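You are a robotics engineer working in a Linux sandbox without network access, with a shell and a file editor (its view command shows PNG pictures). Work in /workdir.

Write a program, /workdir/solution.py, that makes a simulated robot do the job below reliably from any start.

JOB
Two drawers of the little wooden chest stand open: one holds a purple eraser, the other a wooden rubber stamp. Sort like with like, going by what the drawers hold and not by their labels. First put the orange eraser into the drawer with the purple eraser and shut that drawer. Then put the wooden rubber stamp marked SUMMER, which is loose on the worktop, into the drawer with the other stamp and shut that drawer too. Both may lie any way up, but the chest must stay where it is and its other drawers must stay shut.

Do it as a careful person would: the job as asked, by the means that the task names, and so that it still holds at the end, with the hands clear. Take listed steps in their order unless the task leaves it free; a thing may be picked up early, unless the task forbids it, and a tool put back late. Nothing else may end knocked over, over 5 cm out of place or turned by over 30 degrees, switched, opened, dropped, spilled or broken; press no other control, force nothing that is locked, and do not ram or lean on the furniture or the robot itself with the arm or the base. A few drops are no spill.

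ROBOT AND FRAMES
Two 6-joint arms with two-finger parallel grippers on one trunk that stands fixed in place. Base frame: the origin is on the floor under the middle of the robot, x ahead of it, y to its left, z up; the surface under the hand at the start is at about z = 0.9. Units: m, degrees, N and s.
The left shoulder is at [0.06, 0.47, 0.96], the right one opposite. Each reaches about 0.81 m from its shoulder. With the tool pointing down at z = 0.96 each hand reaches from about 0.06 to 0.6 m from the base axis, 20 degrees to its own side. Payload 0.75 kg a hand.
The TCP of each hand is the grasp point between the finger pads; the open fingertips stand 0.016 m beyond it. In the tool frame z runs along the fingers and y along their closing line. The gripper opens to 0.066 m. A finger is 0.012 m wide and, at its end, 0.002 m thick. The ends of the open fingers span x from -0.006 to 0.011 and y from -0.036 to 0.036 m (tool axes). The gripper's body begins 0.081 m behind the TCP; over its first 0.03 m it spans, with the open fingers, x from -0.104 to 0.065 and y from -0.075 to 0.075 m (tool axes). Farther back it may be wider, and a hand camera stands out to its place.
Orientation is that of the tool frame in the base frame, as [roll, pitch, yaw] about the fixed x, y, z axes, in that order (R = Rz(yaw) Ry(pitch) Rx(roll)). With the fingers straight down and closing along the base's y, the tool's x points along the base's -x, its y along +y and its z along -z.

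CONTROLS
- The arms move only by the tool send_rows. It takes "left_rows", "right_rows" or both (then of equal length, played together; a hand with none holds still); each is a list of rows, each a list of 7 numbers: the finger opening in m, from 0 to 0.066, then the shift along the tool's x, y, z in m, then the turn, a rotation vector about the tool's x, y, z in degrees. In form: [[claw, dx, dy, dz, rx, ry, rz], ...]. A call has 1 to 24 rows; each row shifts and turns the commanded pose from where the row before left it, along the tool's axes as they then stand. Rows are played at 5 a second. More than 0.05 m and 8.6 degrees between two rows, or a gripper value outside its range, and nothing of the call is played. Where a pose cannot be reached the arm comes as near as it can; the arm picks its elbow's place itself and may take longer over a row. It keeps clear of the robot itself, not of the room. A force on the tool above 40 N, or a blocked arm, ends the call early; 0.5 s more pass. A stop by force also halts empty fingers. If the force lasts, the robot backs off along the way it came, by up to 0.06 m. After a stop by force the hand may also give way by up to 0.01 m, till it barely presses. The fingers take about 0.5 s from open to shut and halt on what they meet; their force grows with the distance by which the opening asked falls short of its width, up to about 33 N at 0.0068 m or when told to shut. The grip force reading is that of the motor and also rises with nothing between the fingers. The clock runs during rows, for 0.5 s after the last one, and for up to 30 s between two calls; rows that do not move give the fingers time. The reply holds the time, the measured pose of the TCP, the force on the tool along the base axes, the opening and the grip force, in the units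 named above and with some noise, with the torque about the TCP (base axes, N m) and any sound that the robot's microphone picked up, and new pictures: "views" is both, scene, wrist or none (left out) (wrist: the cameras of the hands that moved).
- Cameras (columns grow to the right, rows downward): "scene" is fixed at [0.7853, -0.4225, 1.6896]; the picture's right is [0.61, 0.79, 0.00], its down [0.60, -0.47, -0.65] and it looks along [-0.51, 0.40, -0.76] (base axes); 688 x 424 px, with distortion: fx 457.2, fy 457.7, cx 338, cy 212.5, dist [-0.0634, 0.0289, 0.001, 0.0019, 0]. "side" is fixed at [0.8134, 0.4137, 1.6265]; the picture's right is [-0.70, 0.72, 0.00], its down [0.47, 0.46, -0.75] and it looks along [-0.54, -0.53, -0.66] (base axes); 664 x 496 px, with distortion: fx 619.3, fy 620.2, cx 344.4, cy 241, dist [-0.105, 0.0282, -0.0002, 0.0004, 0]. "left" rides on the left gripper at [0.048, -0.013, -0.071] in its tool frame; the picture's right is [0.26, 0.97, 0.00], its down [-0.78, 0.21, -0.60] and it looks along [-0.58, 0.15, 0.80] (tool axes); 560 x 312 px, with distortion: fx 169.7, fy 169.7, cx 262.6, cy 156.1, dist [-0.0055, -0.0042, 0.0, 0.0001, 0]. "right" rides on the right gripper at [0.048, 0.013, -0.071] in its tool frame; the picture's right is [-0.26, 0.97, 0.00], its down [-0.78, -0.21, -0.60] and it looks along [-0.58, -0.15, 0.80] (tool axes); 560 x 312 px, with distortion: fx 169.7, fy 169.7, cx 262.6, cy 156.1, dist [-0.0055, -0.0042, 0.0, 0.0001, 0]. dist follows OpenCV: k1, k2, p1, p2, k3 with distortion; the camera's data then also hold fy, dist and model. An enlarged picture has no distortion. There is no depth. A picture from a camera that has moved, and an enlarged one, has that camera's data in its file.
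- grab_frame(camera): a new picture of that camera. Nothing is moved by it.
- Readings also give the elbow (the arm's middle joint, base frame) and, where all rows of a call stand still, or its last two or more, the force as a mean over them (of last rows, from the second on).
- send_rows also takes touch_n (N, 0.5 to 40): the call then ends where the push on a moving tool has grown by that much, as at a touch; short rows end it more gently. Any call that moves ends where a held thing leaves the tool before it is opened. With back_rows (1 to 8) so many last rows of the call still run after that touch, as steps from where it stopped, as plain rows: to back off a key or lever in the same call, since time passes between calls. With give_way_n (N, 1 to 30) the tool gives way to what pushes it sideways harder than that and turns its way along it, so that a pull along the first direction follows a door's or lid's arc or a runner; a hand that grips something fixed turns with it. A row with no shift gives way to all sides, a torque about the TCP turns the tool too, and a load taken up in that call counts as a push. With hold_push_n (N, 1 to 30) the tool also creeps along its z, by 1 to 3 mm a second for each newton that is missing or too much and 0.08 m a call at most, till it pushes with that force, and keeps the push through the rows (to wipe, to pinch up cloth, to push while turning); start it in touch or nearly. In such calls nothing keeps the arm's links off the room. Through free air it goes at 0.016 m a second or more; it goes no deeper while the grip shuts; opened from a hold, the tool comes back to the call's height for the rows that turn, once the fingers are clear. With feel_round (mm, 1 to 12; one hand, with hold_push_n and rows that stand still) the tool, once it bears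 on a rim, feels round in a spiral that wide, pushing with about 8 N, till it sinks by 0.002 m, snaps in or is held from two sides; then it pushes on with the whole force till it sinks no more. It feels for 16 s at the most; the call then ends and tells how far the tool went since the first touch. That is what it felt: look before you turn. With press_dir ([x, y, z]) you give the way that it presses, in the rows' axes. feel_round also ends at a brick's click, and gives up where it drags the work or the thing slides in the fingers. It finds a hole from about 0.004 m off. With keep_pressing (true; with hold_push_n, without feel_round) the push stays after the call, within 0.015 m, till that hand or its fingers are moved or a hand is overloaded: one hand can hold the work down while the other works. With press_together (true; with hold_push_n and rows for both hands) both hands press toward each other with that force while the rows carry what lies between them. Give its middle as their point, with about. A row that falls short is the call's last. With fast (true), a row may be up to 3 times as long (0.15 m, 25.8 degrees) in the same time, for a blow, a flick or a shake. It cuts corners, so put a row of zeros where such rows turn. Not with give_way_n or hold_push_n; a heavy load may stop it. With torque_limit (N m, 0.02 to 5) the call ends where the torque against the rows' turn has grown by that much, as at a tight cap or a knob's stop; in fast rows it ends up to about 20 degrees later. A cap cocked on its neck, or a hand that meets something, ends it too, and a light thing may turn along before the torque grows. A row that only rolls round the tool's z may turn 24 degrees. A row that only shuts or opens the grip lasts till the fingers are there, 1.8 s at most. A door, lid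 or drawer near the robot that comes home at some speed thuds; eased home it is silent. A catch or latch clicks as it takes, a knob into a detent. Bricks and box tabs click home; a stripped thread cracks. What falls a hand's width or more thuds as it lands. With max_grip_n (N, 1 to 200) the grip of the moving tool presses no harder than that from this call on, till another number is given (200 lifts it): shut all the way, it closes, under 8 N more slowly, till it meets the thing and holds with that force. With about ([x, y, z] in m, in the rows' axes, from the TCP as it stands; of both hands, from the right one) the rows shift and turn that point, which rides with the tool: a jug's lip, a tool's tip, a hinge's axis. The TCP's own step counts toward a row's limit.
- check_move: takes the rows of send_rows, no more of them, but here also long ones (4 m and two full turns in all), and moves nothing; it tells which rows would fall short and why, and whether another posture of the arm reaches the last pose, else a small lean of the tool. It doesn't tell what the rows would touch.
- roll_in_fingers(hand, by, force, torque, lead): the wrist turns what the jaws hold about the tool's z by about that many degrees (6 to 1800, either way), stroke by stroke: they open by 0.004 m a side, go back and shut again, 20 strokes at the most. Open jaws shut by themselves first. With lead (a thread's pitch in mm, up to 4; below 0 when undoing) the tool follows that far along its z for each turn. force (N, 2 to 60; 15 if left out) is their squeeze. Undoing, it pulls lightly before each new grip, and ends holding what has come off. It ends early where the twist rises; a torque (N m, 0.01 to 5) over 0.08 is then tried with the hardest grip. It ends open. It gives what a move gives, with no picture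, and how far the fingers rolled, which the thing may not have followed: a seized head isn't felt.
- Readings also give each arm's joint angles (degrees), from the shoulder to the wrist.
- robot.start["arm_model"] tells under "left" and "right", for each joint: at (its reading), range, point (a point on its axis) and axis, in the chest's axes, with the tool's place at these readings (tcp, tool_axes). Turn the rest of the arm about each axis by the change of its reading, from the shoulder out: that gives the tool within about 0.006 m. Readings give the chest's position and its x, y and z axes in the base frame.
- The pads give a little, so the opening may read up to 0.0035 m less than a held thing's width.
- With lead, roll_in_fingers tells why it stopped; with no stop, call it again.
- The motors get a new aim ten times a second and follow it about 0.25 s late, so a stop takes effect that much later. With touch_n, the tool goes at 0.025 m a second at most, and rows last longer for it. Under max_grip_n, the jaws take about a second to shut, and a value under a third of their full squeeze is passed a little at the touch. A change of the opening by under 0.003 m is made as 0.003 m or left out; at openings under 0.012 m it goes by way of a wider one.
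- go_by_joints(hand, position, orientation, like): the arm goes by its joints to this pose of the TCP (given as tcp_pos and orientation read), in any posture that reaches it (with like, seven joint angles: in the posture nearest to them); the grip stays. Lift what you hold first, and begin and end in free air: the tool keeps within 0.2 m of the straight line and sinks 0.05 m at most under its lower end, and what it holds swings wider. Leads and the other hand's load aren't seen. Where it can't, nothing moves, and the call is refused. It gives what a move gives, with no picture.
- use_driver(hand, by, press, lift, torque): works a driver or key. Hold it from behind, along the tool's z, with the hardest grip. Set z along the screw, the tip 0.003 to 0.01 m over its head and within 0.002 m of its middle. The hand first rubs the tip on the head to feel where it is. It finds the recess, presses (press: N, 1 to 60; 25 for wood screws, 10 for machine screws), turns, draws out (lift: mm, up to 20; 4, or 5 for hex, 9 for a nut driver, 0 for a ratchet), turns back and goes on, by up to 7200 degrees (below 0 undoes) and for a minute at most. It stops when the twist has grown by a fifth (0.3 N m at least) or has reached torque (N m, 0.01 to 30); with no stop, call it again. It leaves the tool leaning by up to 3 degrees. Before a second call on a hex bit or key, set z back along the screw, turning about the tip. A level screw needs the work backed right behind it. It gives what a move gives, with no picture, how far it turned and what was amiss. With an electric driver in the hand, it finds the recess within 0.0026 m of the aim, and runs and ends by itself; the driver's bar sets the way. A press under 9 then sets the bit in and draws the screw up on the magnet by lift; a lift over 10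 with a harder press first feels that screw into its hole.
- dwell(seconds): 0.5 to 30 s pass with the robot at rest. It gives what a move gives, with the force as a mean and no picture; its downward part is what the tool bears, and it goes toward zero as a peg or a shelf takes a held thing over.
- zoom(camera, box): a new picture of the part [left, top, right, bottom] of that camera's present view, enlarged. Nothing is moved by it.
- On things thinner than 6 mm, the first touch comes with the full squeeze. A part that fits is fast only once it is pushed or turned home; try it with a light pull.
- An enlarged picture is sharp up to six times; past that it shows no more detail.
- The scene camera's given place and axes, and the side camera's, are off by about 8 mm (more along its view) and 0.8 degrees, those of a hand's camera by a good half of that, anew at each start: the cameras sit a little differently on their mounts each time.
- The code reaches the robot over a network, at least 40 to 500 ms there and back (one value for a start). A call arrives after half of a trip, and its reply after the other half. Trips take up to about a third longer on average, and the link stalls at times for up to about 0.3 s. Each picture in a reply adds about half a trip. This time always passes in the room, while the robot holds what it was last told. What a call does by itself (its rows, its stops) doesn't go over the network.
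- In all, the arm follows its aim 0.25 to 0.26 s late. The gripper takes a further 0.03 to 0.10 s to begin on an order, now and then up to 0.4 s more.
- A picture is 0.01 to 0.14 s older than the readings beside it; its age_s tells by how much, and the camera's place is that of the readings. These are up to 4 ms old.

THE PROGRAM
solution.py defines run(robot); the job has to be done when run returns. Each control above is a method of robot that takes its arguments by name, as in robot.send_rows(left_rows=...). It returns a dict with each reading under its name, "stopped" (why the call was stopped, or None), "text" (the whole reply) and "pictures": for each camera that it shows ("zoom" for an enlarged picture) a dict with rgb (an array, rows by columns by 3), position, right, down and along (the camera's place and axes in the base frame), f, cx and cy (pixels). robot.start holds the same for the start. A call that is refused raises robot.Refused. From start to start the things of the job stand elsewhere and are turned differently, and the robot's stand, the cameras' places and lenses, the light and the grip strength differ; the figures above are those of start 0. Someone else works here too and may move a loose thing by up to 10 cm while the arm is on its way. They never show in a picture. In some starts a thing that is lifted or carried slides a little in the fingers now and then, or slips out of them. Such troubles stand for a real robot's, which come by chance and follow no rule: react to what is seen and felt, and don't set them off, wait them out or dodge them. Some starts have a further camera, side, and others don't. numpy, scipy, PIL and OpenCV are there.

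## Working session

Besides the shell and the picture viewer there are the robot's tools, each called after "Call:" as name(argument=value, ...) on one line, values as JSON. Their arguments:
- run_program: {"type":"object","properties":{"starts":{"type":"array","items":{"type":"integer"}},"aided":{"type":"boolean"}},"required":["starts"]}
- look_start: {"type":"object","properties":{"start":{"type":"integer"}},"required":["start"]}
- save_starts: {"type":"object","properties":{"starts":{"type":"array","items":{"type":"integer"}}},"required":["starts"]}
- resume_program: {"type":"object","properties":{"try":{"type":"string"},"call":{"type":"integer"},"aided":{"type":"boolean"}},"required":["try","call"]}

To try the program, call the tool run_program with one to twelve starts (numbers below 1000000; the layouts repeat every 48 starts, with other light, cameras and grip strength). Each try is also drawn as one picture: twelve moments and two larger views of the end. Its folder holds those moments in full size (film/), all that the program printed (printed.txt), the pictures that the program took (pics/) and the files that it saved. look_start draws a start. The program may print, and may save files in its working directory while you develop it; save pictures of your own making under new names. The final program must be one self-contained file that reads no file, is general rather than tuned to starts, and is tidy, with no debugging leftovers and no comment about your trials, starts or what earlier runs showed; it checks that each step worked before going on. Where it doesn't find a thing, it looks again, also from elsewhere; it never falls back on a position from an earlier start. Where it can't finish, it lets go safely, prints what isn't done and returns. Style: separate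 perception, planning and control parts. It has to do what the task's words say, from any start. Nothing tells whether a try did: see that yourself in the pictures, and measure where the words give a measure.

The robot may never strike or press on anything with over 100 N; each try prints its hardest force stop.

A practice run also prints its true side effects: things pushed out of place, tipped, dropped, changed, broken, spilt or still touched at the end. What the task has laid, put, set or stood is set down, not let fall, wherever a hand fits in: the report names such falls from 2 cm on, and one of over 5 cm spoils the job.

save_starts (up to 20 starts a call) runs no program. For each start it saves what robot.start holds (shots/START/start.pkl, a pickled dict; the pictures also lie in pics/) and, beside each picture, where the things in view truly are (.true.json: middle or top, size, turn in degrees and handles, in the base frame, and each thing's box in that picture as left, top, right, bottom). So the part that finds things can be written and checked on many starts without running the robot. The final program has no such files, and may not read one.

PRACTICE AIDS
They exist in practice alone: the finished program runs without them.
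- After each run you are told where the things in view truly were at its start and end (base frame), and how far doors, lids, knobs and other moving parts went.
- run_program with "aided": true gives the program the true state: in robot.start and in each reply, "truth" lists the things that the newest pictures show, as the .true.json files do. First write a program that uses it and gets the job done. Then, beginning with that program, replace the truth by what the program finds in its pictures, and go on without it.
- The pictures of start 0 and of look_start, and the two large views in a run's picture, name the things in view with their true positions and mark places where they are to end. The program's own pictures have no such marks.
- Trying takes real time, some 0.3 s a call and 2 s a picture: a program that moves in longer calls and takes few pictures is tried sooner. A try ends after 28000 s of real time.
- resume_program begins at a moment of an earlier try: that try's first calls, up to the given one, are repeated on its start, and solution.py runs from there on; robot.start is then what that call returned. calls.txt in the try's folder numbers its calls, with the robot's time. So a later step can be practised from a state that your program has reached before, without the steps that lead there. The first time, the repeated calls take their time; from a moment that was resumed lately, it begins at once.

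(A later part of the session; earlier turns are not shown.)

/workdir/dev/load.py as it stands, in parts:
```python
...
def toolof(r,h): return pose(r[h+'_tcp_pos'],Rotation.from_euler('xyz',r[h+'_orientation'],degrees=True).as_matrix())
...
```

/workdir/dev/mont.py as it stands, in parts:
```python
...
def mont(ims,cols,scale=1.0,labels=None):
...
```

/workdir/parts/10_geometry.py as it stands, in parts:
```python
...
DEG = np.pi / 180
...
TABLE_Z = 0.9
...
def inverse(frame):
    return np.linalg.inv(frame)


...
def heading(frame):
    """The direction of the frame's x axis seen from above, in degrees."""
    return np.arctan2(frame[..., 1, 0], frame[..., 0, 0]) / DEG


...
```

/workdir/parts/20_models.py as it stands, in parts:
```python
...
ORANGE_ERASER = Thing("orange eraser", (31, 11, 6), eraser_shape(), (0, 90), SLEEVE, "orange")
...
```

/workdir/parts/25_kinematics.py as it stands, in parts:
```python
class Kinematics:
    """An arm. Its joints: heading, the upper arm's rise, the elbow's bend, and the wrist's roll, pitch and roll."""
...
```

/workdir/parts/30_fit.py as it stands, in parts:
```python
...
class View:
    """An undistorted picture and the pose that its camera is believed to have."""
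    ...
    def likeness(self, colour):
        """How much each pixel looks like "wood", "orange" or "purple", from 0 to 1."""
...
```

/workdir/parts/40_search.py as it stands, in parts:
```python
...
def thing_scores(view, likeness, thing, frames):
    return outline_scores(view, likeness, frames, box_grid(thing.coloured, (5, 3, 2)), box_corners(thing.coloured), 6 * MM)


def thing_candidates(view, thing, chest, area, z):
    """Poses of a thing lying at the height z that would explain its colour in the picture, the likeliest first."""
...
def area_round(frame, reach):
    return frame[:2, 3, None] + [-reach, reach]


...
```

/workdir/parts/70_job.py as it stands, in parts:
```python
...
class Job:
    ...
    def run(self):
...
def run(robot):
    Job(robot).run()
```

```bash
cd /workdir && cat dev/wrap.py dev/load.py dev/build.sh dev/mont.py dev/summ.py; ls runs/010_start0 | head -150
```

```text
# ---- dev wrapper ----
import pickle, time, sys, traceback
np.set_printoptions(suppress=True,linewidth=200,precision=1)
class _Rec:
    def __init__(s,r):s.r=r;s.start=r.start;s.Refused=r.Refused;s.log=[];s.truth={}
    def __getattr__(s,n):
        def f(**k):
            x=getattr(s.r,n)(**k);s.log.append((n,k,x))
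            if n=='send_rows':
                if x['stopped']:print('   STOP call',len(s.log),x['stopped'])
                snd=[l for l in x['text'].split('\n') if any(w in l for w in('sound','heard','reach','short'))]
                if snd:print('   TEXT',snd)
            return x
        return f
_N=[0]
def _draw(ft,fit,name):
    v=ft.view;im=v.rgb[...,::-1].astype(np.uint8).copy();im[v.blocked>0]=im[v.blocked>0]//2+np.array([40,0,0],np.uint8)
    P,N,K=ft.samples(fit.frame)
    if len(P):
        U=v.pixels(carry(fit.frame,P));o,s=ft.edges_near(U,N,K,2)
        for u,a,b in zip(U,o,s):cv2.circle(im,tuple(int(x) for x in np.rint(u)),1,(0,200,0) if b and abs(a)<1 else (0,0,255),-1)
    cv2.putText(im,f'{name} {fit.share:.2f}',(3,14),0,.5,(255,255,0),1);cv2.imwrite(f'{name}.jpg',im)
_fits=[]
_ob=Fitter.best
def _best(self,*a):
    f=_ob(self,*a);_fits.append((self,f));return f
Fitter.best=_best
def _fmt(x):
    if isinstance(x,Chest):return f'chest {_fmt(x.frame)} out {np.array(x.out)*1000}'
    if isinstance(x,np.ndarray) and x.shape==(4,4):return f'{x[:3,3]*1000} rpy{Rotation.from_matrix(x[:3,:3]).as_euler("xyz",degrees=True)}'
    if isinstance(x,dict):return str({getattr(k,"name",k):_fmt(v) for k,v in x.items()})
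    if isinstance(x,tuple):return ' '.join(_fmt(v) for v in x)
    if isinstance(x,(Arm,Camera,Thing)):return getattr(x,'hand',None) or x.name
    if isinstance(x,np.ndarray):return str(np.where(np.abs(x)<.1,x*1000,x))
    if isinstance(x,float):return f'{x:.4f}'
    return str(x) if isinstance(x,(int,bool,np.bool_,np.integer,str,type(None))) else ''
def _perc(name):
    g=globals()[name]
    def f(*a,**k):
        n=len(_fits);cam=a[0] if isinstance(a[0],Camera) else None;b=cam.frame@(inverse(cam.mount)@pose(Gripper.TIP) if hasattr(cam,'mount') else np.eye(4)) if cam else None
        r=g(*a,**k);s=''
        if len(_fits)>n:
            ft,fit=max(_fits[n:],key=lambda p:p[1].share*np.sqrt(p[1].count));_N[0]+=1;tag=f'f{_N[0]:03d}_{name}';_draw(ft,fit,tag)
            s=f'f{_N[0]} sh {fit.share:.2f} n {fit.count:.0f} su {fit.surprise:.1f} k{len(_fits)-n}';del _fits[n:]
            c=cam.frame@(inverse(cam.mount)@pose(Gripper.TIP) if hasattr(cam,'mount') else np.eye(4))
            if name!='find_held':s+=f' corr {(c-b)[:3,3]*1000} {gap(b,c)[1]/DEG:.1f}'
        print(f'  [{len(_R.log)}] {name} {cam.name if cam else ""} {s} ->',_fmt(r));return r
    globals()[name]=f
for _n in('find_chest','register','fit_thing','find_held','drawer_out'):_perc(_n)
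def _step(cls,name,show=False):
    g=getattr(cls,name)
    def f(self,*a,**k):
        if not show:print(f'[{len(_R.log)}] {name}',' '.join(_fmt(x) for x in a))
        r=g(self,*a,**k)
        if show:print(f'[{len(_R.log)}] {name} ->',_fmt(r))
        return r
    setattr(cls,name,f)
for _n in('inspect','locate','pick','set_down','put_in','let_go','lies_in_drawer','shut'):_step(Job,_n)
_step(Job,'plan_pick',True);_step(HandCamera,'find_mount',True)
def _plan(name):
    g=globals()[name]
    def f(*a,**k):
        r=g(*a,**k);print(f'  {name} {r[0]:.1f}',_fmt(r[1]));return r
    globals()[name]=f
for _n in('plan_stowing','plan_release','plan_staging','plan_push'):_plan(_n)
_ol=Arm.line
def _line(self,tool,*a):
    _ol(self,tool,*a);print(f'    [{len(_R.log)}] line e{(carry(self.tool,Gripper.TIP[None])-carry(tool,Gripper.TIP[None]))[0]*1000} F{np.array(self.reply[self.hand+"_force"])} w{self.width*1000:.1f}')
Arm.line=_line
_run=run
def run(robot):
    global _R
    _R=_Rec(robot);t=time.process_time()
    try:_run(_R)
    finally:
        pickle.dump((robot.start,_R.log),open('rec.pkl','wb'));print('cpu',round(time.process_time()-t),'calls',len(_R.log));print('\n'*22)
import glob,sys,pickle,time,json
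sys.path.insert(0,'/workdir/dev')
from mont import mont
for _f in sorted(glob.glob('/workdir/parts/*.py')): exec(compile(open(_f).read(),_f,'exec'))
np.set_printoptions(suppress=True,linewidth=170)
def toolof(r,h): return pose(r[h+'_tcp_pos'],Rotation.from_euler('xyz',r[h+'_orientation'],degrees=True).as_matrix())
def draw(view,fitter,frame,sc=1,col=(0,0,255),im=None):
    if im is None:
        im=view.rgb[...,::-1].astype(np.uint8).copy();im[view.blocked>0]=im[view.blocked>0]//2+np.array([40,0,0],np.uint8)
        im=cv2.resize(im,None,fx=sc,fy=sc,interpolation=cv2.INTER_CUBIC)
    P,N,K=fitter.samples(frame)
    if len(P):
        U=view.pixels(carry(frame,P));o,s=fitter.edges_near(U,N,K,2)
        for u,a,b in zip(U,o,s):cv2.circle(im,tuple(int(v) for v in np.rint((u+.5)*sc-.5)),1,(0,200,0) if b and abs(a)<1 else col,-1)
    return im
#!/bin/bash
cd /workdir; cat parts/*.py > solution.py; [ "$1" = dev ] && cat dev/wrap.py >> solution.py; python -m py_compile solution.py
import sys,cv2,numpy as np
def mont(ims,cols,scale=1.0,labels=None):
    ims=[cv2.resize(i,None,fx=scale,fy=scale,interpolation=cv2.INTER_AREA if scale<1 else cv2.INTER_CUBIC) for i in ims]
    h=max(i.shape[0] for i in ims);w=max(i.shape[1] for i in ims)
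    rows=-(-len(ims)//cols)
    M=np.zeros((rows*h,cols*w,3),np.uint8)
    for k,i in enumerate(ims):
        r,c=divmod(k,cols);M[r*h:r*h+i.shape[0],c*w:c*w+i.shape[1]]=i
        if labels: cv2.putText(M,str(labels[k]),(c*w+3,r*h+14),0,0.5,(0,255,0),1)
    return M
if __name__=='__main__':
    out,cols,scale=sys.argv[1],int(sys.argv[2]),float(sys.argv[3]);fs=sys.argv[4:]
    cv2.imwrite(out,mont([cv2.imread(f) for f in fs],cols,scale,[f.replace('shots/','').replace('/pics/',' ').replace('.png','')[-24:] for f in fs]))
import json,glob,pickle,sys
for s in range(48):
    try: d=pickle.load(open(f'shots/{s}/start.pkl','rb'))
    except: continue
    th={}
    for f in glob.glob(f'shots/{s}/pics/*.true.json'):
        for t in json.load(open(f))['things']:
            n=t['name']
            if n=='eraser' and t['centre'][2]>0.93: n='purple'
            th[n]=t
    g=lambda n:(*th[n]['centre'][:2],th[n].get('yaw')) if n in th else None
    op=[(n[:4],t['centre']) for n,t in th.items() if n.endswith('drawer') and t.get('now',0)>0]
    print(s,'S' if 'side' in d['pictures'] else '-','E',g('eraser'),'S',g('summer stamp'),sorted(op)[0], 'pur-sch %.3f'%(th['purple']['centre'][1]-th['school stamp']['centre'][1]) if 'purple' in th and 'school stamp' in th else '')
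calls.txt
f001_find_chest.jpg
f002_register.jpg
f003_register.jpg
f004_fit_thing.jpg
f005_fit_thing.jpg
f006_register.jpg
f007_register.jpg
f008_fit_thing.jpg
f009_fit_thing.jpg
f010_register.jpg
f011_fit_thing.jpg
f012_fit_thing.jpg
f013_register.jpg
f014_fit_thing.jpg
f015_fit_thing.jpg
f016_fit_thing.jpg
f017_fit_thing.jpg
f018_fit_thing.jpg
f019_find_held.jpg
f020_find_held.jpg
f021_register.jpg
f022_find_held.jpg
f023_register.jpg
f024_find_held.jpg
f025_register.jpg
f026_find_held.jpg
f027_find_held.jpg
f028_find_held.jpg
f029_register.jpg
f030_find_held.jpg
f031_register.jpg
f032_find_held.jpg
f033_register.jpg
f034_find_held.jpg
f035_register.jpg
f036_find_held.jpg
f037_find_held.jpg
f038_register.jpg
f039_find_held.jpg
f040_register.jpg
f041_find_held.jpg
f042_register.jpg
f043_find_held.jpg
f044_register.jpg
f045_find_held.jpg
f046_find_held.jpg
f047_register.jpg
f048_fit_thing.jpg
f049_register.jpg
f050_fit_thing.jpg
f051_register.jpg
f052_fit_thing.jpg
f053_fit_thing.jpg
f054_fit_thing.jpg
f055_register.jpg
f056_fit_thing.jpg
f057_fit_thing.jpg
f058_fit_thing.jpg
f059_fit_thing.jpg
f060_register.jpg
f061_fit_thing.jpg
f062_fit_thing.jpg
f063_register.jpg
f064_fit_thing.jpg
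f065_fit_thing.jpg
f066_register.jpg
f067_fit_thing.jpg
f068_fit_thing.jpg
f069_fit_thing.jpg
f070_fit_thing.jpg
f071_register.jpg
f072_fit_thing.jpg
f073_fit_thing.jpg
f074_fit_thing.jpg
f075_register.jpg
f076_fit_thing.jpg
f077_fit_thing.jpg
f078_register.jpg
f079_register.jpg
f080_fit_thing.jpg
f081_fit_thing.jpg
f082_fit_thing.jpg
f083_register.jpg
f084_fit_thing.jpg
f085_fit_thing.jpg
f086_fit_thing.jpg
f087_fit_thing.jpg
f088_register.jpg
f089_fit_thing.jpg
f090_register.jpg
f091_fit_thing.jpg
f092_fit_thing.jpg
f093_register.jpg
f094_fit_thing.jpg
f095_fit_thing.jpg
f096_register.jpg
f097_fit_thing.jpg
f098_fit_thing.jpg
f099_register.jpg
f100_fit_thing.jpg
f101_fit_thing.jpg
f102_fit_thing.jpg
f103_register.jpg
f104_fit_thing.jpg
f105_fit_thing.jpg
f106_fit_thing.jpg
f107_fit_thing.jpg
f108_register.jpg
f109_fit_thing.jpg
f110_fit_thing.jpg
f111_register.jpg
f112_fit_thing.jpg
f113_fit_thing.jpg
f114_register.jpg
f115_fit_thing.jpg
f116_fit_thing.jpg
f117_register.jpg
f118_fit_thing.jpg
f119_register.jpg
f120_fit_thing.jpg
f121_fit_thing.jpg
f122_fit_thing.jpg
f123_register.jpg
f124_fit_thing.jpg
f125_fit_thing.jpg
f126_fit_thing.jpg
f127_register.jpg
f128_register.jpg
f129_fit_thing.jpg
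f130_fit_thing.jpg
f131_fit_thing.jpg
f132_register.jpg
f133_fit_thing.jpg
f134_fit_thing.jpg
f135_register.jpg
f136_fit_thing.jpg
f137_register.jpg
f138_fit_thing.jpg
f139_fit_thing.jpg
f140_fit_thing.jpg
f141_register.jpg
f142_fit_thing.jpg
f143_fit_thing.jpg
f144_fit_thing.jpg
f145_fit_thing.jpg
f146_register.jpg
f147_fit_thing.jpg
f148_register.jpg
f149_fit_thing.jpg
```

```bash
cd /workdir && head -150 runs/010_start0/printed.txt | cut -c1-190
```

```text
[3] find_mount -> True
[7] find_mount -> True
  [10] find_chest scene f1 sh 0.91 n 421 su 0.9 k6 corr [-0.9  0.7 -0.6] 0.7 -> chest [542.9  49.6 900. ] rpy[ 0.   0.  -0.1] out [75. 75.  0.]
[10] inspect 0
  [12] register left f2 sh 0.83 n 351 su 1.4 k1 corr [-3.  -0.5 -0.6] 3.1 -> True
  [12] drawer_out   -> 0.0750
  [12] drawer_out   -> 0.0750
  [12] drawer_out   -> 0.0000
  [13] register left f3 sh 0.81 n 298 su 0.7 k1 corr [ 0.1 -0.3  0.4] 0.1 -> True
  [13] fit_thing left f4 sh 0.74 n 64 su 0.3 k12 corr [-0.1 -0.1  0.4] 0.0 -> [537.5 -28.6 964. ] rpy[  0.    0.  -89.6]
  [13] fit_thing left f5 sh 0.66 n 69 su 3.3 k5 corr [0. 0. 0.] 0.0 -> None
Trying again: what the drawers hold doesn't show well.
[14] inspect 1
  [17] register right f6 sh 0.86 n 318 su 1.3 k1 corr [-3.8  4.5  3. ] 1.8 -> True
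  [17] drawer_out   -> 0.0750
  [17] drawer_out   -> 0.0750
  [17] drawer_out   -> 0.0000
  [18] register right f7 sh 0.84 n 269 su 0.6 k1 corr [0.1 0.4 0.2] 0.1 -> True
  [18] fit_thing right f8 sh 0.73 n 53 su 0.7 k12 corr [ 0.1 -0.2  1. ] 0.1 -> [539.4 -28.3 964. ] rpy[  0.    0.  -88.7]
  [18] fit_thing right f9 sh 0.68 n 61 su 1.3 k5 corr [ 0.1  0.1 -2. ] 0.3 -> [536.5  48.7 971. ] rpy[ 0.  0. 90.]
[18] locate orange eraser
  [19] register right f10 sh 0.87 n 326 su 0.6 k1 corr [-0.1  0.4  1. ] 0.2 -> True
  [21] fit_thing right f11 sh 0.00 n 0 su inf k4 corr [0. 0. 0.] 0.0 -> None
  [22] fit_thing right f12 sh 0.00 n 0 su inf k4 corr [0. 0. 0.] 0.0 -> None
  [24] register scene f13 sh 0.91 n 423 su 0.2 k1 corr [-0.   0.3  0.2] 0.0 -> True
  [26] fit_thing scene f14 sh 0.17 n 27 su 4.1 k4 corr [0. 0. 0.] 0.0 -> None
  [27] fit_thing scene f15 sh 0.00 n 0 su inf k4 corr [0. 0. 0.] 0.0 -> None
  [28] fit_thing scene f16 sh 0.62 n 102 su 1.4 k4 corr [0.1 0.2 0.3] 0.0 -> [ 444.6 -297.1  905.6] rpy[ 0.2 -0.3 -9.8]
  plan_stowing -28.1 [-27.2  20.9]
  plan_stowing 4.1 [-13.   16.3]
[28] plan_pick -> right  [-13.   16.3] None
[28] pick orange eraser right  [-13.   16.3]
  [30] fit_thing right f17 sh 0.78 n 129 su 1.5 k1 corr [ 1.3  0.8 -2.2] 1.7 -> [ 449.8 -294.4  905.6] rpy[ 0.1 -0.2 -9.7]
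    [31] line e[ 0.8 -3.3 -1.3] F[-1.1  0.3  3.9] w40.0
    [32] line e[-2.3 -0.9 -2.8] F[-12.7  -7.8  -3.6] w40.0
    [33] line e[-1.4 -1.1 -2. ] F[-14.4  -7.7  -3.7] w40.0
    [34] line e[-0.5  1.  -2.1] F[-1.1 -1.5 -2.3] w40.0
  [35] fit_thing right f18 sh 0.73 n 120 su 0.9 k1 corr [0.6 0.5 1.2] 0.3 -> [ 449.6 -294.5  905.6] rpy[ 0.1 -0.3 -9.6]
    [36] line e[-0.2 -0.3 -0.5] F[1.9 1.8 5.9] w40.0
    [38] line e[-1.8 -1.3 -8.8] F[-2.7 -2.  -8.3] w20.9
    [39] line e[-1.6  0.2 -3.6] F[-0.3 -0.6 -9.8] w20.9
[39] put_in purple eraser
  [40] find_held right f19 sh 0.68 n 87 su 0.7 k1 -> [19.6  0.3  9. ] rpy[ 179.8  -12.7 -179.7]
  plan_release 4.4 [-36.  -78.7  39.5 -21.1  -0.2   4. ]
  [42] find_held right f20 sh 0.71 n 90 su 0.4 k1 -> [19.5  0.2  9.4] rpy[-179.6  -12.5  179.9]
  [42] register right f21 sh 0.81 n 266 su 0.7 k1 corr [-4.2 -3.7 -3.8] 1.6 -> True
    [43] line e[ 0.2  0.9 -5.6] F[20.8 19.1  9.5] w20.9
    [44] line e[ 0.2  0.9 -5.6] F[13.7 14.1  3.1] w20.9
    [45] line e[ 0.2  0.5 -7. ] F[14.3 14.7  1.9] w20.9
    [46] line e[ 0.4  0.2 -5.6] F[12.6 13.7  0.7] w20.9
    [47] line e[-0.3 -0.4 -0.9] F[18.3 20.5  6.2] w20.9
  [48] find_held right f22 sh 0.72 n 93 su 0.2 k1 -> [19.5  0.2  9.3] rpy[-180.   -12.7 -179.9]
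  [48] register right f23 sh 0.83 n 238 su 0.8 k1 corr [0.5 0.1 0.4] 0.1 -> True
    [49] line e[ 0.1 -1.6 -1. ] F[24.1 24.6  6.9] w20.9
    [50] line e[ 1.2  0.2 -1.4] F[-21.9 -22.1  -8.6] w20.9
    [51] line e[ 1.1  0.8 -1. ] F[24.9 22.5  6.7] w20.9
    [52] line e[0.8 0.8 0.8] F[21.5 21.   4.8] w20.9
    [53] line e[0.1 1.  0.5] F[24.4 22.9  5.9] w20.9
  [54] find_held right f24 sh 0.69 n 87 su 0.4 k1 -> [19.5  0.3  9.1] rpy[ 179.3  -12.9 -179.7]
  [54] register right f25 sh 0.83 n 185 su 1.0 k1 corr [ 0.2  0.3 -0.1] 0.1 -> True
    [55] line e[-2.4 -1.4  0.5] F[22.9 22.8  5.3] w20.9
    [56] line e[1.  0.7 2.2] F[-6.5 -5.   0. ] w20.9
    [57] line e[ 0.1 -0.3 -0.6] F[-17.6 -18.2  -6.1] w20.9
  [58] find_held right f26 sh 0.43 n 54 su 0.7 k2 -> None
Trying again: the orange eraser doesn't show well in the hand.
    [59] line e[-0.3 -0.1 -0. ] F[-21.  -22.4  -9.3] w20.9
    [60] line e[-0.8  0.4 -0.6] F[-22.4 -21.7 -10.9] w20.9
    [61] line e[-1.   1.5  0.5] F[-24.3 -22.7 -13.3] w20.9
[62] put_in purple eraser
  [63] find_held right f27 sh 0.70 n 90 su 0.2 k1 -> [19.6  0.3  9.1] rpy[ 179.7  -12.8 -179.8]
  plan_release 4.5 [-36.3 -78.7  39.5 -21.   -0.5   4. ]
  [65] find_held right f28 sh 0.72 n 91 su 2.0 k1 -> [19.8  0.6  8.1] rpy[ 175.8  -13.2 -179.1]
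  [65] register right f29 sh 0.85 n 249 su 0.5 k1 corr [-0.4  0.   0.1] 0.1 -> True
    [66] line e[-0.5 -2.1 -7.7] F[25.2 25.6  9.3] w20.9
    [67] line e[ 0.4 -0.7  2.4] F[-0.9  0.  -7.5] w20.9
    [68] line e[1.3 0.6 1.5] F[-20.1 -20.8 -11.4] w20.9
    [69] line e[ 0.1  0.6 -1.8] F[20.7 18.8  5.8] w20.9
    [70] line e[-0.2 -0.1 -2. ] F[10.5 12.   0.4] w20.9
    [71] line e[-0.3 -0.4 -2.2] F[19.3 19.1  5.3] w20.9
  [72] find_held right f30 sh 0.68 n 87 su 0.2 k1 -> [19.9  0.6  8.1] rpy[ 175.7  -13.7 -179.2]
  [72] register right f31 sh 0.82 n 250 su 0.5 k1 corr [ 0.4 -0.3 -0.3] 0.1 -> True
    [73] line e[-1.3 -2.1 -2.8] F[23.6 23.3  6.6] w20.9
    [74] line e[-0.4  0.2  1.6] F[-20.4 -20.7  -7.7] w20.9
  [75] find_held right f32 sh 0.58 n 73 su 0.2 k1 -> [19.7  0.5  8.3] rpy[ 175.9  -13.5 -179.3]
  [75] register right f33 sh 0.80 n 211 su 0.4 k1 corr [-0.1  0.3  0.1] 0.0 -> True
    [76] line e[-0.6 -0.1 -1.9] F[ 9.7  8.4 11.3] w20.9
    [77] line e[ 2.1 -0.4  1.5] F[-2.2 -1.2  2.2] w20.9
    [78] line e[ 1.3 -0.7 -0.2] F[22.9 20.3  4. ] w20.9
    [79] line e[-0.1  0.4  0.5] F[22.  20.3  2.8] w20.9
  [80] find_held right f34 sh 0.60 n 67 su 3.5 k2 -> [19.3  1.4  0.4] rpy[ 172.2  -61.8 -174.1]
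  [80] register right f35 sh 0.78 n 165 su 0.6 k1 corr [-0.1 -0.  -0. ] 0.1 -> True
Trying again: the orange eraser slid in the fingers.
    [81] line e[-1.7  1.4  3.7] F[ -1.3  -1.1 -10.2] w20.9
    [82] line e[-0.7  1.5 -0.7] F[-23.2 -21.3 -10.8] w20.9
    [83] line e[-0.6  1.1 -2.4] F[-20.2 -21.5 -14. ] w20.9
[84] put_in purple eraser
  [85] find_held right f36 sh 0.58 n 66 su 1.8 k1 -> [18.6  1.1  2.2] rpy[ 173.3  -61.4 -172.5]
  plan_release -0.6 [-36.9 -78.7  85.7  21.   -6.2   4. ]
  [87] find_held right f37 sh 0.64 n 73 su 0.7 k1 -> [18.6  1.3  3. ] rpy[ 173.5  -61.8 -172.8]
  [87] register right f38 sh 0.70 n 139 su 0.5 k1 corr [-0.3 -0.4 -0.5] 0.4 -> True
    [88] line e[ 0.5 -0.7 -0.4] F[30.7 21.8  8.6] w20.9
  [89] find_held right f39 sh 0.63 n 72 su 1.0 k1 -> [17.9  1.2  4.4] rpy[ 174.5  -61.6 -173.3]
  [89] register right f40 sh 0.62 n 137 su 0.5 k1 corr [0.4 0.2 0.2] 0.1 -> True
    [90] line e[-0.9 -0.5 -2.2] F[29.8 20.   6.1] w20.9
    [91] line e[ 0.6  1.7 -1.1] F[-25.6 -18.2  -8.4] w20.9
    [92] line e[-1.4 -1.4 -1.9] F[ 6.6  6.1 -4.4] w20.9
    [93] line e[ 0.9 -0.3 -0.2] F[27.6 19.2  4.4] w20.9
  [94] find_held right f41 sh 0.70 n 78 su 1.5 k1 -> [17.   1.2  6.1] rpy[ 172.   -61.9 -172.4]
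  [94] register right f42 sh 0.71 n 152 su 1.0 k1 corr [-0.1 -0.3 -0. ] 0.2 -> True
    [95] line e[1.1 1.4 4.3] F[ 9.7  7.1 12.5] w20.9
    [96] line e[-0.6  1.9  1.5] F[ 6.4  5.6 10.5] w20.9
    [97] line e[-1.3  2.2  0.5] F[-4.  -0.7  5.5] w20.9
    [98] line e[1.8 0.2 2.9] F[-14.8 -10.4  -1.6] w20.9
    [99] line e[ 0.6 -1.2  2.6] F[27.4 18.4  5.2] w20.9
    [100] line e[-0.2  1.4  3.2] F[ 1.4 -0.5  5.4] w20.9
  [101] find_held right f43 sh 0.66 n 70 su 3.9 k1 -> [12.3  1.3  1.9] rpy[ 170.8  -66.9 -166.4]
  [101] register right f44 sh 0.73 n 134 su 0.4 k1 corr [ 0.2 -0.1 -0.2] 0.1 -> True
Trying again: the orange eraser slid in the fingers.
    [102] line e[ 0.7  0.3 -0.5] F[-1.9 -2.4 -9.8] w20.9
    [103] line e[ 1.2 -1.5 -2.7] F[-28.2 -18.  -10.3] w20.9
    [104] line e[ 0.3 -0.9 -2.7] F[-25.6 -18.3 -10.9] w20.9
[105] put_in purple eraser
  [106] find_held right f45 sh 0.82 n 52 su 3.6 k2 -> [-3.7  1.  18. ] rpy[ 170.9  -61.1 -168.8]
  plan_release -3.4 [-36.  -74.5   0.5  22.    1.6   4. ]
[106] set_down 
  plan_staging -27.0 [330.7  50.  906. ] rpy[ 0.   0.  87.8]
  [108] find_held right f46 sh 0.54 n 33 su 1.1 k1 -> [-2.1  1.1 18.4] rpy[ 170.8  -63.9 -168.6]
  [108] register right f47 sh 0.52 n 110 su 0.5 k1 corr [-0.1  2.6  0.7] 0.4 -> True
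    [109] line e[8.4 2.7 9.5] F[ -9.  -17.6  13.5] w20.9
    [110] line e[ 7.2  2.2 10.9] F[14.2 10.8 18.3] w20.9
    [111] line e[ 7.2  2.1 10.6] F[18.3 14.4 17.5] w20.9
    [112] line e[ 5.7  0.9 10.1] F[15.6 11.8 20.4] w20.9
    [113] line e[5.2 0.7 9.6] F[18.5 13.3 25.5] w20.9
    [114] line e[3.9 0.4 9.9] F[14.  11.3 25.8] w20.9
[114] let_go 0.0400
    [116] line e[-6.  -7.  -6.5] F[ 9.8 13.3 -7.1] w40.0
Trying again: the orange eraser sat badly in the hand.
  plan_stowing 2.6 [-23.1  21.3]
  plan_stowing 4.0 [-14.5  16.2]
[117] plan_pick -> right  [-14.5  16.2] None
[117] pick orange eraser right  [-14.5  16.2]
  [119] fit_thing right f48 sh 0.85 n 137 su 2.1 k1 corr [0. 0. 0.] 0.0 -> None
Trying again: the orange eraser isn't where it was.
[120] locate orange eraser
  [121] register right f49 sh 0.70 n 84 su 0.5 k1 corr [ 3.  -2.7 -0. ] 1.0 -> True
  [123] fit_thing right f50 sh 0.89 n 143 su 0.9 k4 corr [0. 0. 0.] 0.0 -> None
  [125] register scene f51 sh 0.91 n 423 su 0.2 k1 corr [-0.1  0.  -0. ] 0.0 -> True
  [127] fit_thing scene f52 sh 0.87 n 153 su 1.3 k4 corr [0. 0. 0.] 0.0 -> None
  [128] fit_thing scene f53 sh 0.00 n 0 su inf k4 corr [0. 0. 0.] 0.0 -> None
  [129] fit_thing scene f54 sh 0.00 n 0 su inf k4 corr [0. 0. 0.] 0.0 -> None
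```

```bash
cd /workdir/runs/010_start0 && python ../../dev/mont.py /tmp/a.png 3 1 f005* f009* f019* f024* f026* f032* f034* f043* f050* && ls film | head -20
```

```text
00_0s.png
01_30s.png
02_57s.png
03_81s.png
04_103s.png
05_130s.png
06_154s.png
07_207s.png
08_267s.png
09_342s.png
10_406s.png
11_479s.png
```

View /tmp/a.png

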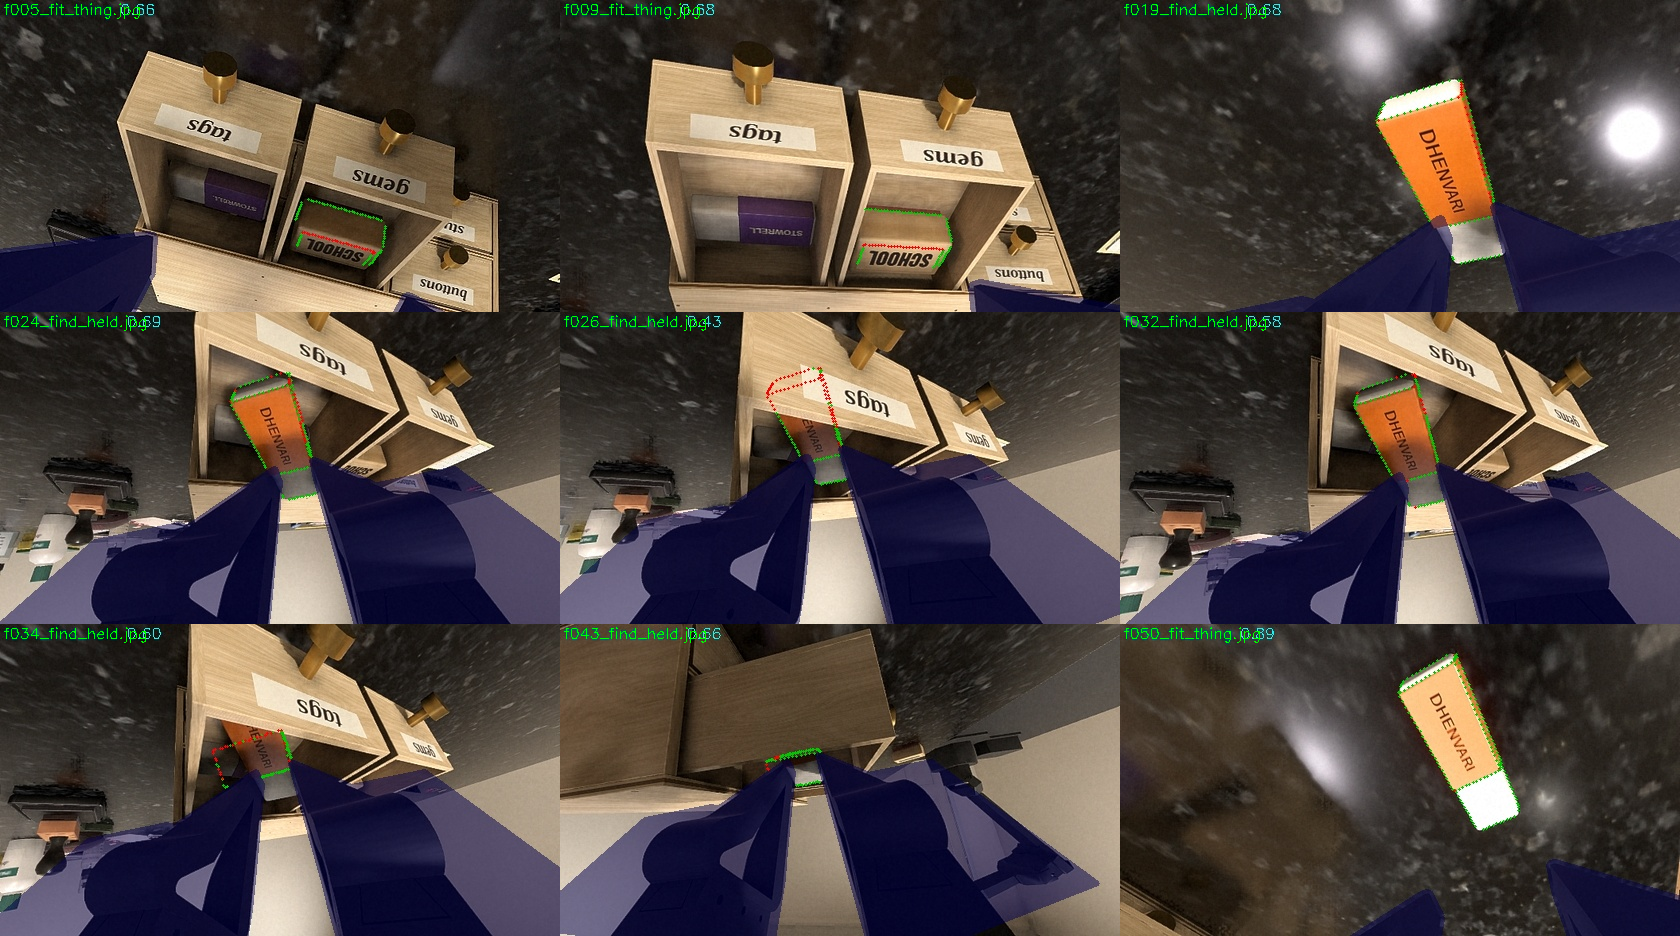

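```bash
cd /workdir && grep -c STOP runs/010_start0/printed.txt; grep TEXT runs/010_start0/printed.txt | sort | uniq -c | head; cat > /tmp/x.py <<'E'
exec(open('/workdir/dev/load.py').read())
st,log=pickle.load(open('runs/010_start0/rec.pkl','rb'))
print(log[57][0],log[57][2].keys());print(log[57][2].get('truth'))
print(log[56][2].keys());print(log[56][2]['text'])
K=Kinematics(st,'right')
rows=[]
for n,k,r in log:
    if n=='send_rows' and 'right_rows' in k:
        q=K.inverse(toolof(r,'right'))/DEG;rows.append((q[2],np.linalg.norm(r['right_force'])))
rows=np.array(rows)
for a in range(10,100,5):
    m=(rows[:,0]>=a)&(rows[:,0]<a+5)
    if m.any():print(a,m.sum(),rows[m,1].max().round(1))
E
python /tmp/x.py
```

```text
0
zoom dict_keys(['stopped', 'text', '0.96 times; it has an f, cx and cy of its own', 'truth', 'pictures'])
[{'name': 'eraser', 'centre': [0.509, -0.029, 0.977], 'size': [0.062, 0.022, 0.012], 'yaw': 39.0, 'tilt': 22, 'foot_top_z': [0.96, 0.994]}, {'name': 'inside of the tags drawer', 'top': [0.521, -0.029, 0.958], 'size': [0.062, 0.092], 'yaw': -90.0}, {'name': 'tags drawer', 'centre': [0.518, -0.029, 0.97], 'handles': [[0.457, -0.029, 0.97]], 'moves': 'slides', 'axis': [-1.0, 0.0, 0.0], 'now': 0.075, 'shut_open': [0.0, 0.075]}, {'name': 'summer stamp', 'centre': [0.321, 0.223, 0.913], 'size': [0.054, 0.028, 0.026], 'yaw': 38.0, 'tilt': 0, 'foot_top_z': [0.9, 0.926]}, {'name': 'inside of the gems drawer', 'top': [0.521, 0.05, 0.958], 'size': [0.062, 0.092], 'yaw': -90.0}, {'name': 'gems drawer', 'centre': [0.518, 0.05, 0.97], 'handles': [[0.457, 0.05, 0.97]], 'moves': 'slides', 'axis': [-1.0, 0.0, 0.0], 'now': 0.075, 'shut_open': [0.0, 0.075]}, {'name': 'eraser', 'centre': [0.54, -0.028, 0.964], 'size': [0.062, 0.022, 0.012], 'yaw': -90.0, 'tilt': 0, 'foot_top_z':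 [0.958, 0.969]}, {'name': 'school stamp', 'centre': [0.54, 0.05, 0.971], 'size': [0.054, 0.028, 0.026], 'yaw': -90.0, 'tilt': 0, 'foot_top_z': [0.958, 0.984]}, {'name': 'trim chest', 'centre': [0.6, 0.05, 0.952], 'size': [0.24, 0.11, 0.104], 'yaw': -90.0, 'tilt': 0, 'foot_top_z': [0.9, 1.004]}, {'name': 'buttons drawer', 'centre': [0.593, 0.129, 0.97], 'handles': [[0.532, 0.129, 0.97]], 'moves': 'slides', 'axis': [-1.0, 0.0, 0.0], 'now': 0.0, 'shut_open': [0.0, 0.075]}, {'name': 'studs drawer', 'centre': [0.593, 0.129, 0.92], 'handles': [[0.532, 0.129, 0.92]], 'moves': 'slides', 'axis': [-1.0, 0.0, 0.0], 'now': 0.0, 'shut_open': [0.0, 0.075]}, {'name': 'top middle drawer unit drawer', 'centre': [0.477, 0.1, 0.779], 'handles': [[0.246, 0.1, 0.795]], 'moves': 'slides', 'axis': [-1.0, 0.0, 0.0], 'now': 0.0, 'shut_open': [0.0, 0.475]}, {'name': 'foam square', 'centre': [0.57, 0.294, 0.901], 'size': [0.012, 0.012, 0.002], 'yaw': -90.0, 'tilt': 0, 'foot_top_z': [0.9, 0.903]}, {'name': 'foam square', 'centre': [0.582, 0.294, 0.901], 'size': [0.012, 0.012, 0.002], 'yaw': -90.0, 'tilt': 0, 'foot_top_z': [0.9, 0.903]}, {'name': 'foam square', 'centre': [0.595, 0.294, 0.901], 'size': [0.012, 0.012, 0.002], 'yaw': -90.0, 'tilt': 0, 'foot_top_z': [0.9, 0.903]}, {'name': 'foam square', 'centre': [0.607, 0.294, 0.901], 'size': [0.012, 0.012, 0.002], 'yaw': -90.0, 'tilt': 0, 'foot_top_z': [0.9, 0.903]}]
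dict_keys(['stopped', 'text', 't', 'left_tcp_pos', 'left_orientation', 'left_force', 'left_torque', 'left_grip_width', 'left_finger_force', 'left_joint angles', 'left_elbow', 'right_tcp_pos', 'right_orientation', 'right_force', 'right_torque', 'right_grip_width', 'right_finger_force', 'right_joint angles', 'right_elbow', "right joints allow a turn about the tool's z of", 'chest position', 'chest axes', 'truth', 'pictures'])
t: 92.6
left_tcp_pos: [0.2562, 0.4752, 1.1605]
left_orientation: [177.4, 8.7, 179.3]
left_force: [1.8, -0.4, 0.8]
left_torque: [-0.02, -0.02, 0.03]
left_grip_width: 0.0659
left_finger_force: 0.1
left_joint angles: [1.2, -32.6, 0.0, 100.5, -2.7, 103.5, -0.2]
left_elbow: [-0.0521, 0.4722, 1.2449]
right_tcp_pos: [0.5205, -0.0269, 0.9944]
right_orientation: [178.6, 33.0, -140.8]
right_force: [-17.6, -18.2, -6.1]
right_torque: [0.23, -0.38, 0.01]
right_grip_width: 0.0209
right_finger_force: 32.6
right_joint angles: [44.3, 37.6, 0.0, 52.3, -1.6, 57.2, 5.1]
right_elbow: [0.225, -0.3088, 1.1611]
right joints allow a turn about the tool's z of: [170.0, -180.0]
chest position: [-0.0001, 0.0001, 0.96]
chest axes: [[1.0, 0.0, 0.0], [0.0, 1.0, 0.0], [0.0, 0.0, 1.0]]
10 2 33.3
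20 4 35.8
25 10 38.6
30 31 37.1
35 11 35.1
40 7 32.7
80 6 19.7
85 30 34.9
90 1 13.8
95 2 18.0
```

```bash
cd /workdir && cat > /tmp/x.py <<'E'
exec(open('/workdir/dev/load.py').read())
st,log=pickle.load(open('runs/010_start0/rec.pkl','rb'))
def pic(n): return log[n-1][2]['pictures']['zoom']
ims=[]
for n in (20,21,22,25,26,27,28,123,127):
    v=View(pic(n));l=v.likeness('orange')
    im=v.rgb[...,::-1].astype(np.uint8).copy();im[l>0.4]=(0,255,0)
    ims.append(cv2.resize(im,(560,330)))
cv2.imwrite('/tmp/a.png',mont(ims,3,0.9,[20,21,22,25,26,27,28,123,127]))
for n,(x,y) in ((123,(330,80)),(127,(344,212)),(13,(345,220)),(13,(335,245))):
    print(n,np.median(pic(n)['rgb'][y-8:y+8,x-8:x+8].reshape(-1,3),0))
E
python /tmp/x.py
```

```text
123 [255. 196. 130.]
127 [255.  204.5 142. ]
13 [69. 47. 25.]
13 [122.5 103.   82. ]
```

View /tmp/a.png

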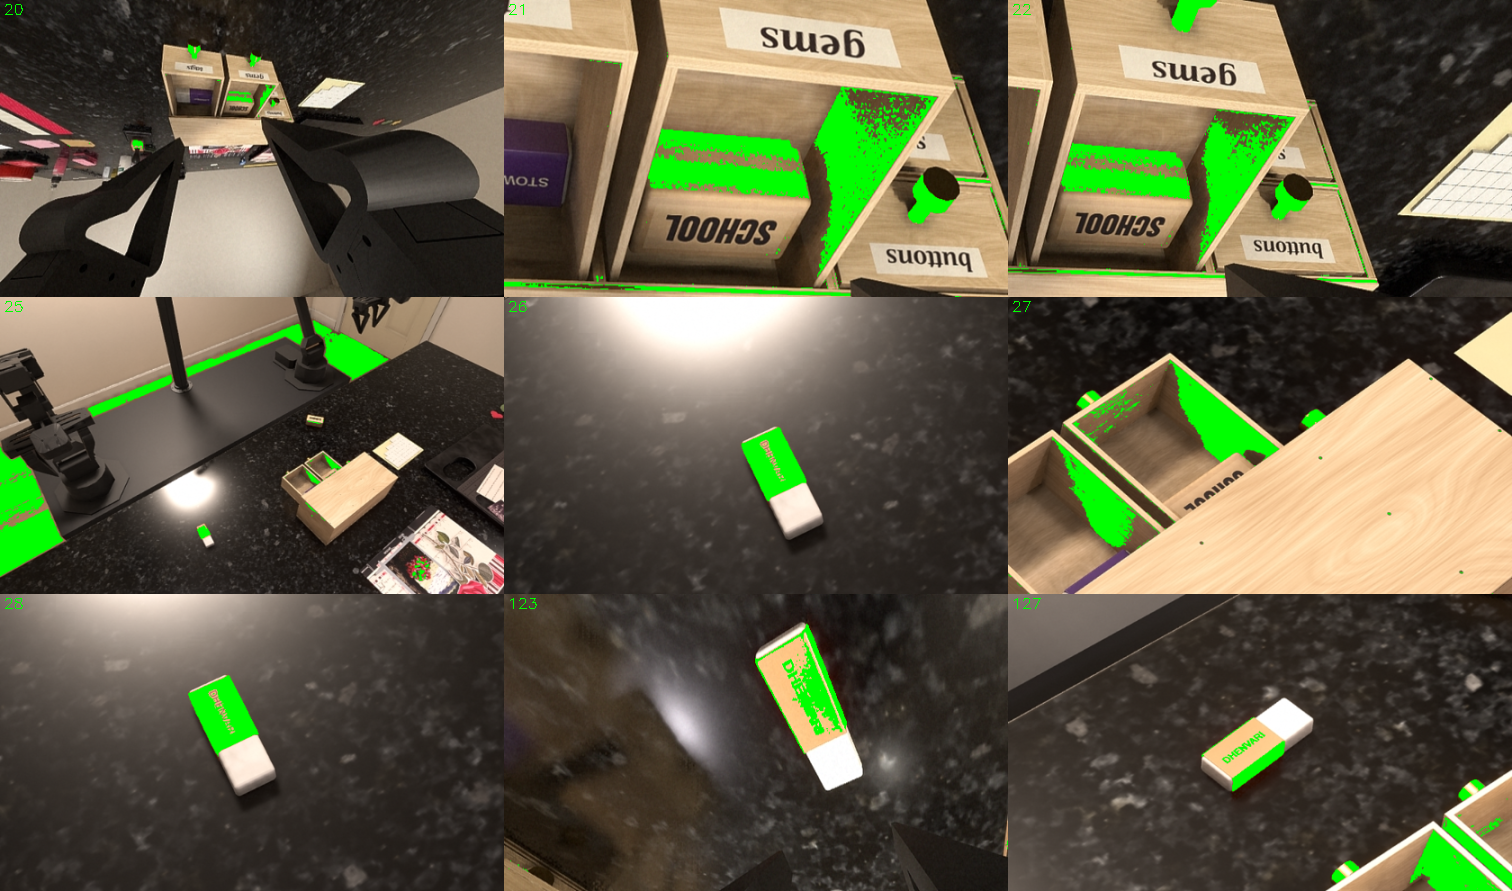

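```bash
cd /workdir/runs/010_start0 && python ../../dev/mont.py /tmp/a.png 2 0.8 f014* f016*
```

```text
(no output)
```

View /tmp/a.png

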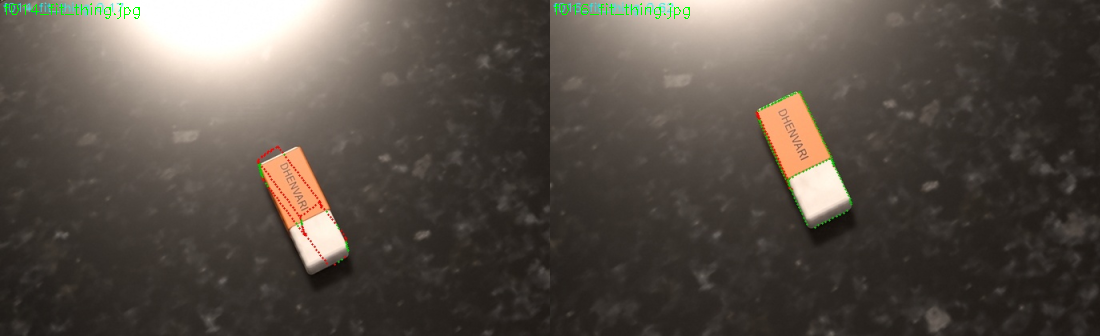

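```bash
cd /workdir && ls runs/010_start0 | grep -v '^f[0-9]' ; cat > dev/replay.py <<'E'
# replay(run, upto): runs the current parts on a recording till call `upto`; gives the Job
exec(open('/workdir/dev/load.py').read())
class End(BaseException): pass
class Fake:
    class Refused(Exception): pass
    def __init__(s,run,upto):
        s.start,s.log=pickle.load(open(f'/workdir/runs/{run}/rec.pkl','rb'));s.n=0;s.upto=upto
    def __getattr__(s,name):
        def f(**k):
            if s.n>=min(s.upto,len(s.log)):raise End
            n,kk,r=s.log[s.n];s.n+=1
            if n!=name:print('DIVERGED',s.n,n,name);raise End
            return r
        return f
def replay(run,upto):
    R=Fake(run,upto);job=Job(R)
    try:job.run()
    except End:pass
    return job,R
def pic(R,n): return R.log[n-1][2]['pictures']['zoom']
E
cat > /tmp/x.py <<'E'
exec(open('/workdir/dev/replay.py').read())
job,R=replay('010_start0',25)
cam=job.fixed[0];v=View(pic(R,25),cam.frame)
for f in thing_candidates(v,ORANGE_ERASER,job.chest,job.WORKTOP,TABLE_Z):
    print(f[:3,3],heading(f),thing_scores(v,v.likeness('orange'),ORANGE_ERASER,f[None]))
    c=View(pic(R,26),cam.frame)
    for g in thing_candidates(c,ORANGE_ERASER,job.chest,area_round(f,.03),TABLE_Z):print('   ',g[:3,3],heading(g),thing_scores(c,c.likeness('orange'),ORANGE_ERASER,g[None]))
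print([R.log[k][1] for k in (25,26,27)])
E
python /tmp/x.py
```

```text
calls.txt
film
film.png
pics
printed.txt
rec.pkl
solution.py
Trying again: what the drawers hold doesn't show well.
[ 0.41472945 -0.29281693  0.906     ] 168.0 [0.48222265]
    [ 0.44822413 -0.28664518  0.906     ] 36.0 [0.5130293]
[0.4955 0.14   0.906 ] 0.0 [0.41425034]
[ 0.45459223 -0.28572927  0.906     ] 24.0 [0.34410256]
    [ 0.41932168 -0.29354619  0.906     ] 168.0 [0.6077623]
    [ 0.46009223 -0.29572927  0.906     ] 0.0 [0.27365807]
[0.49027055 0.05218307 0.906     ] 12.0 [0.30493695]
[{'camera': 'scene', 'box': [193, 286, 342, 378]}, {'camera': 'scene', 'box': [402, 205, 525, 281]}, {'camera': 'scene', 'box': [211, 303, 351, 389]}]
```

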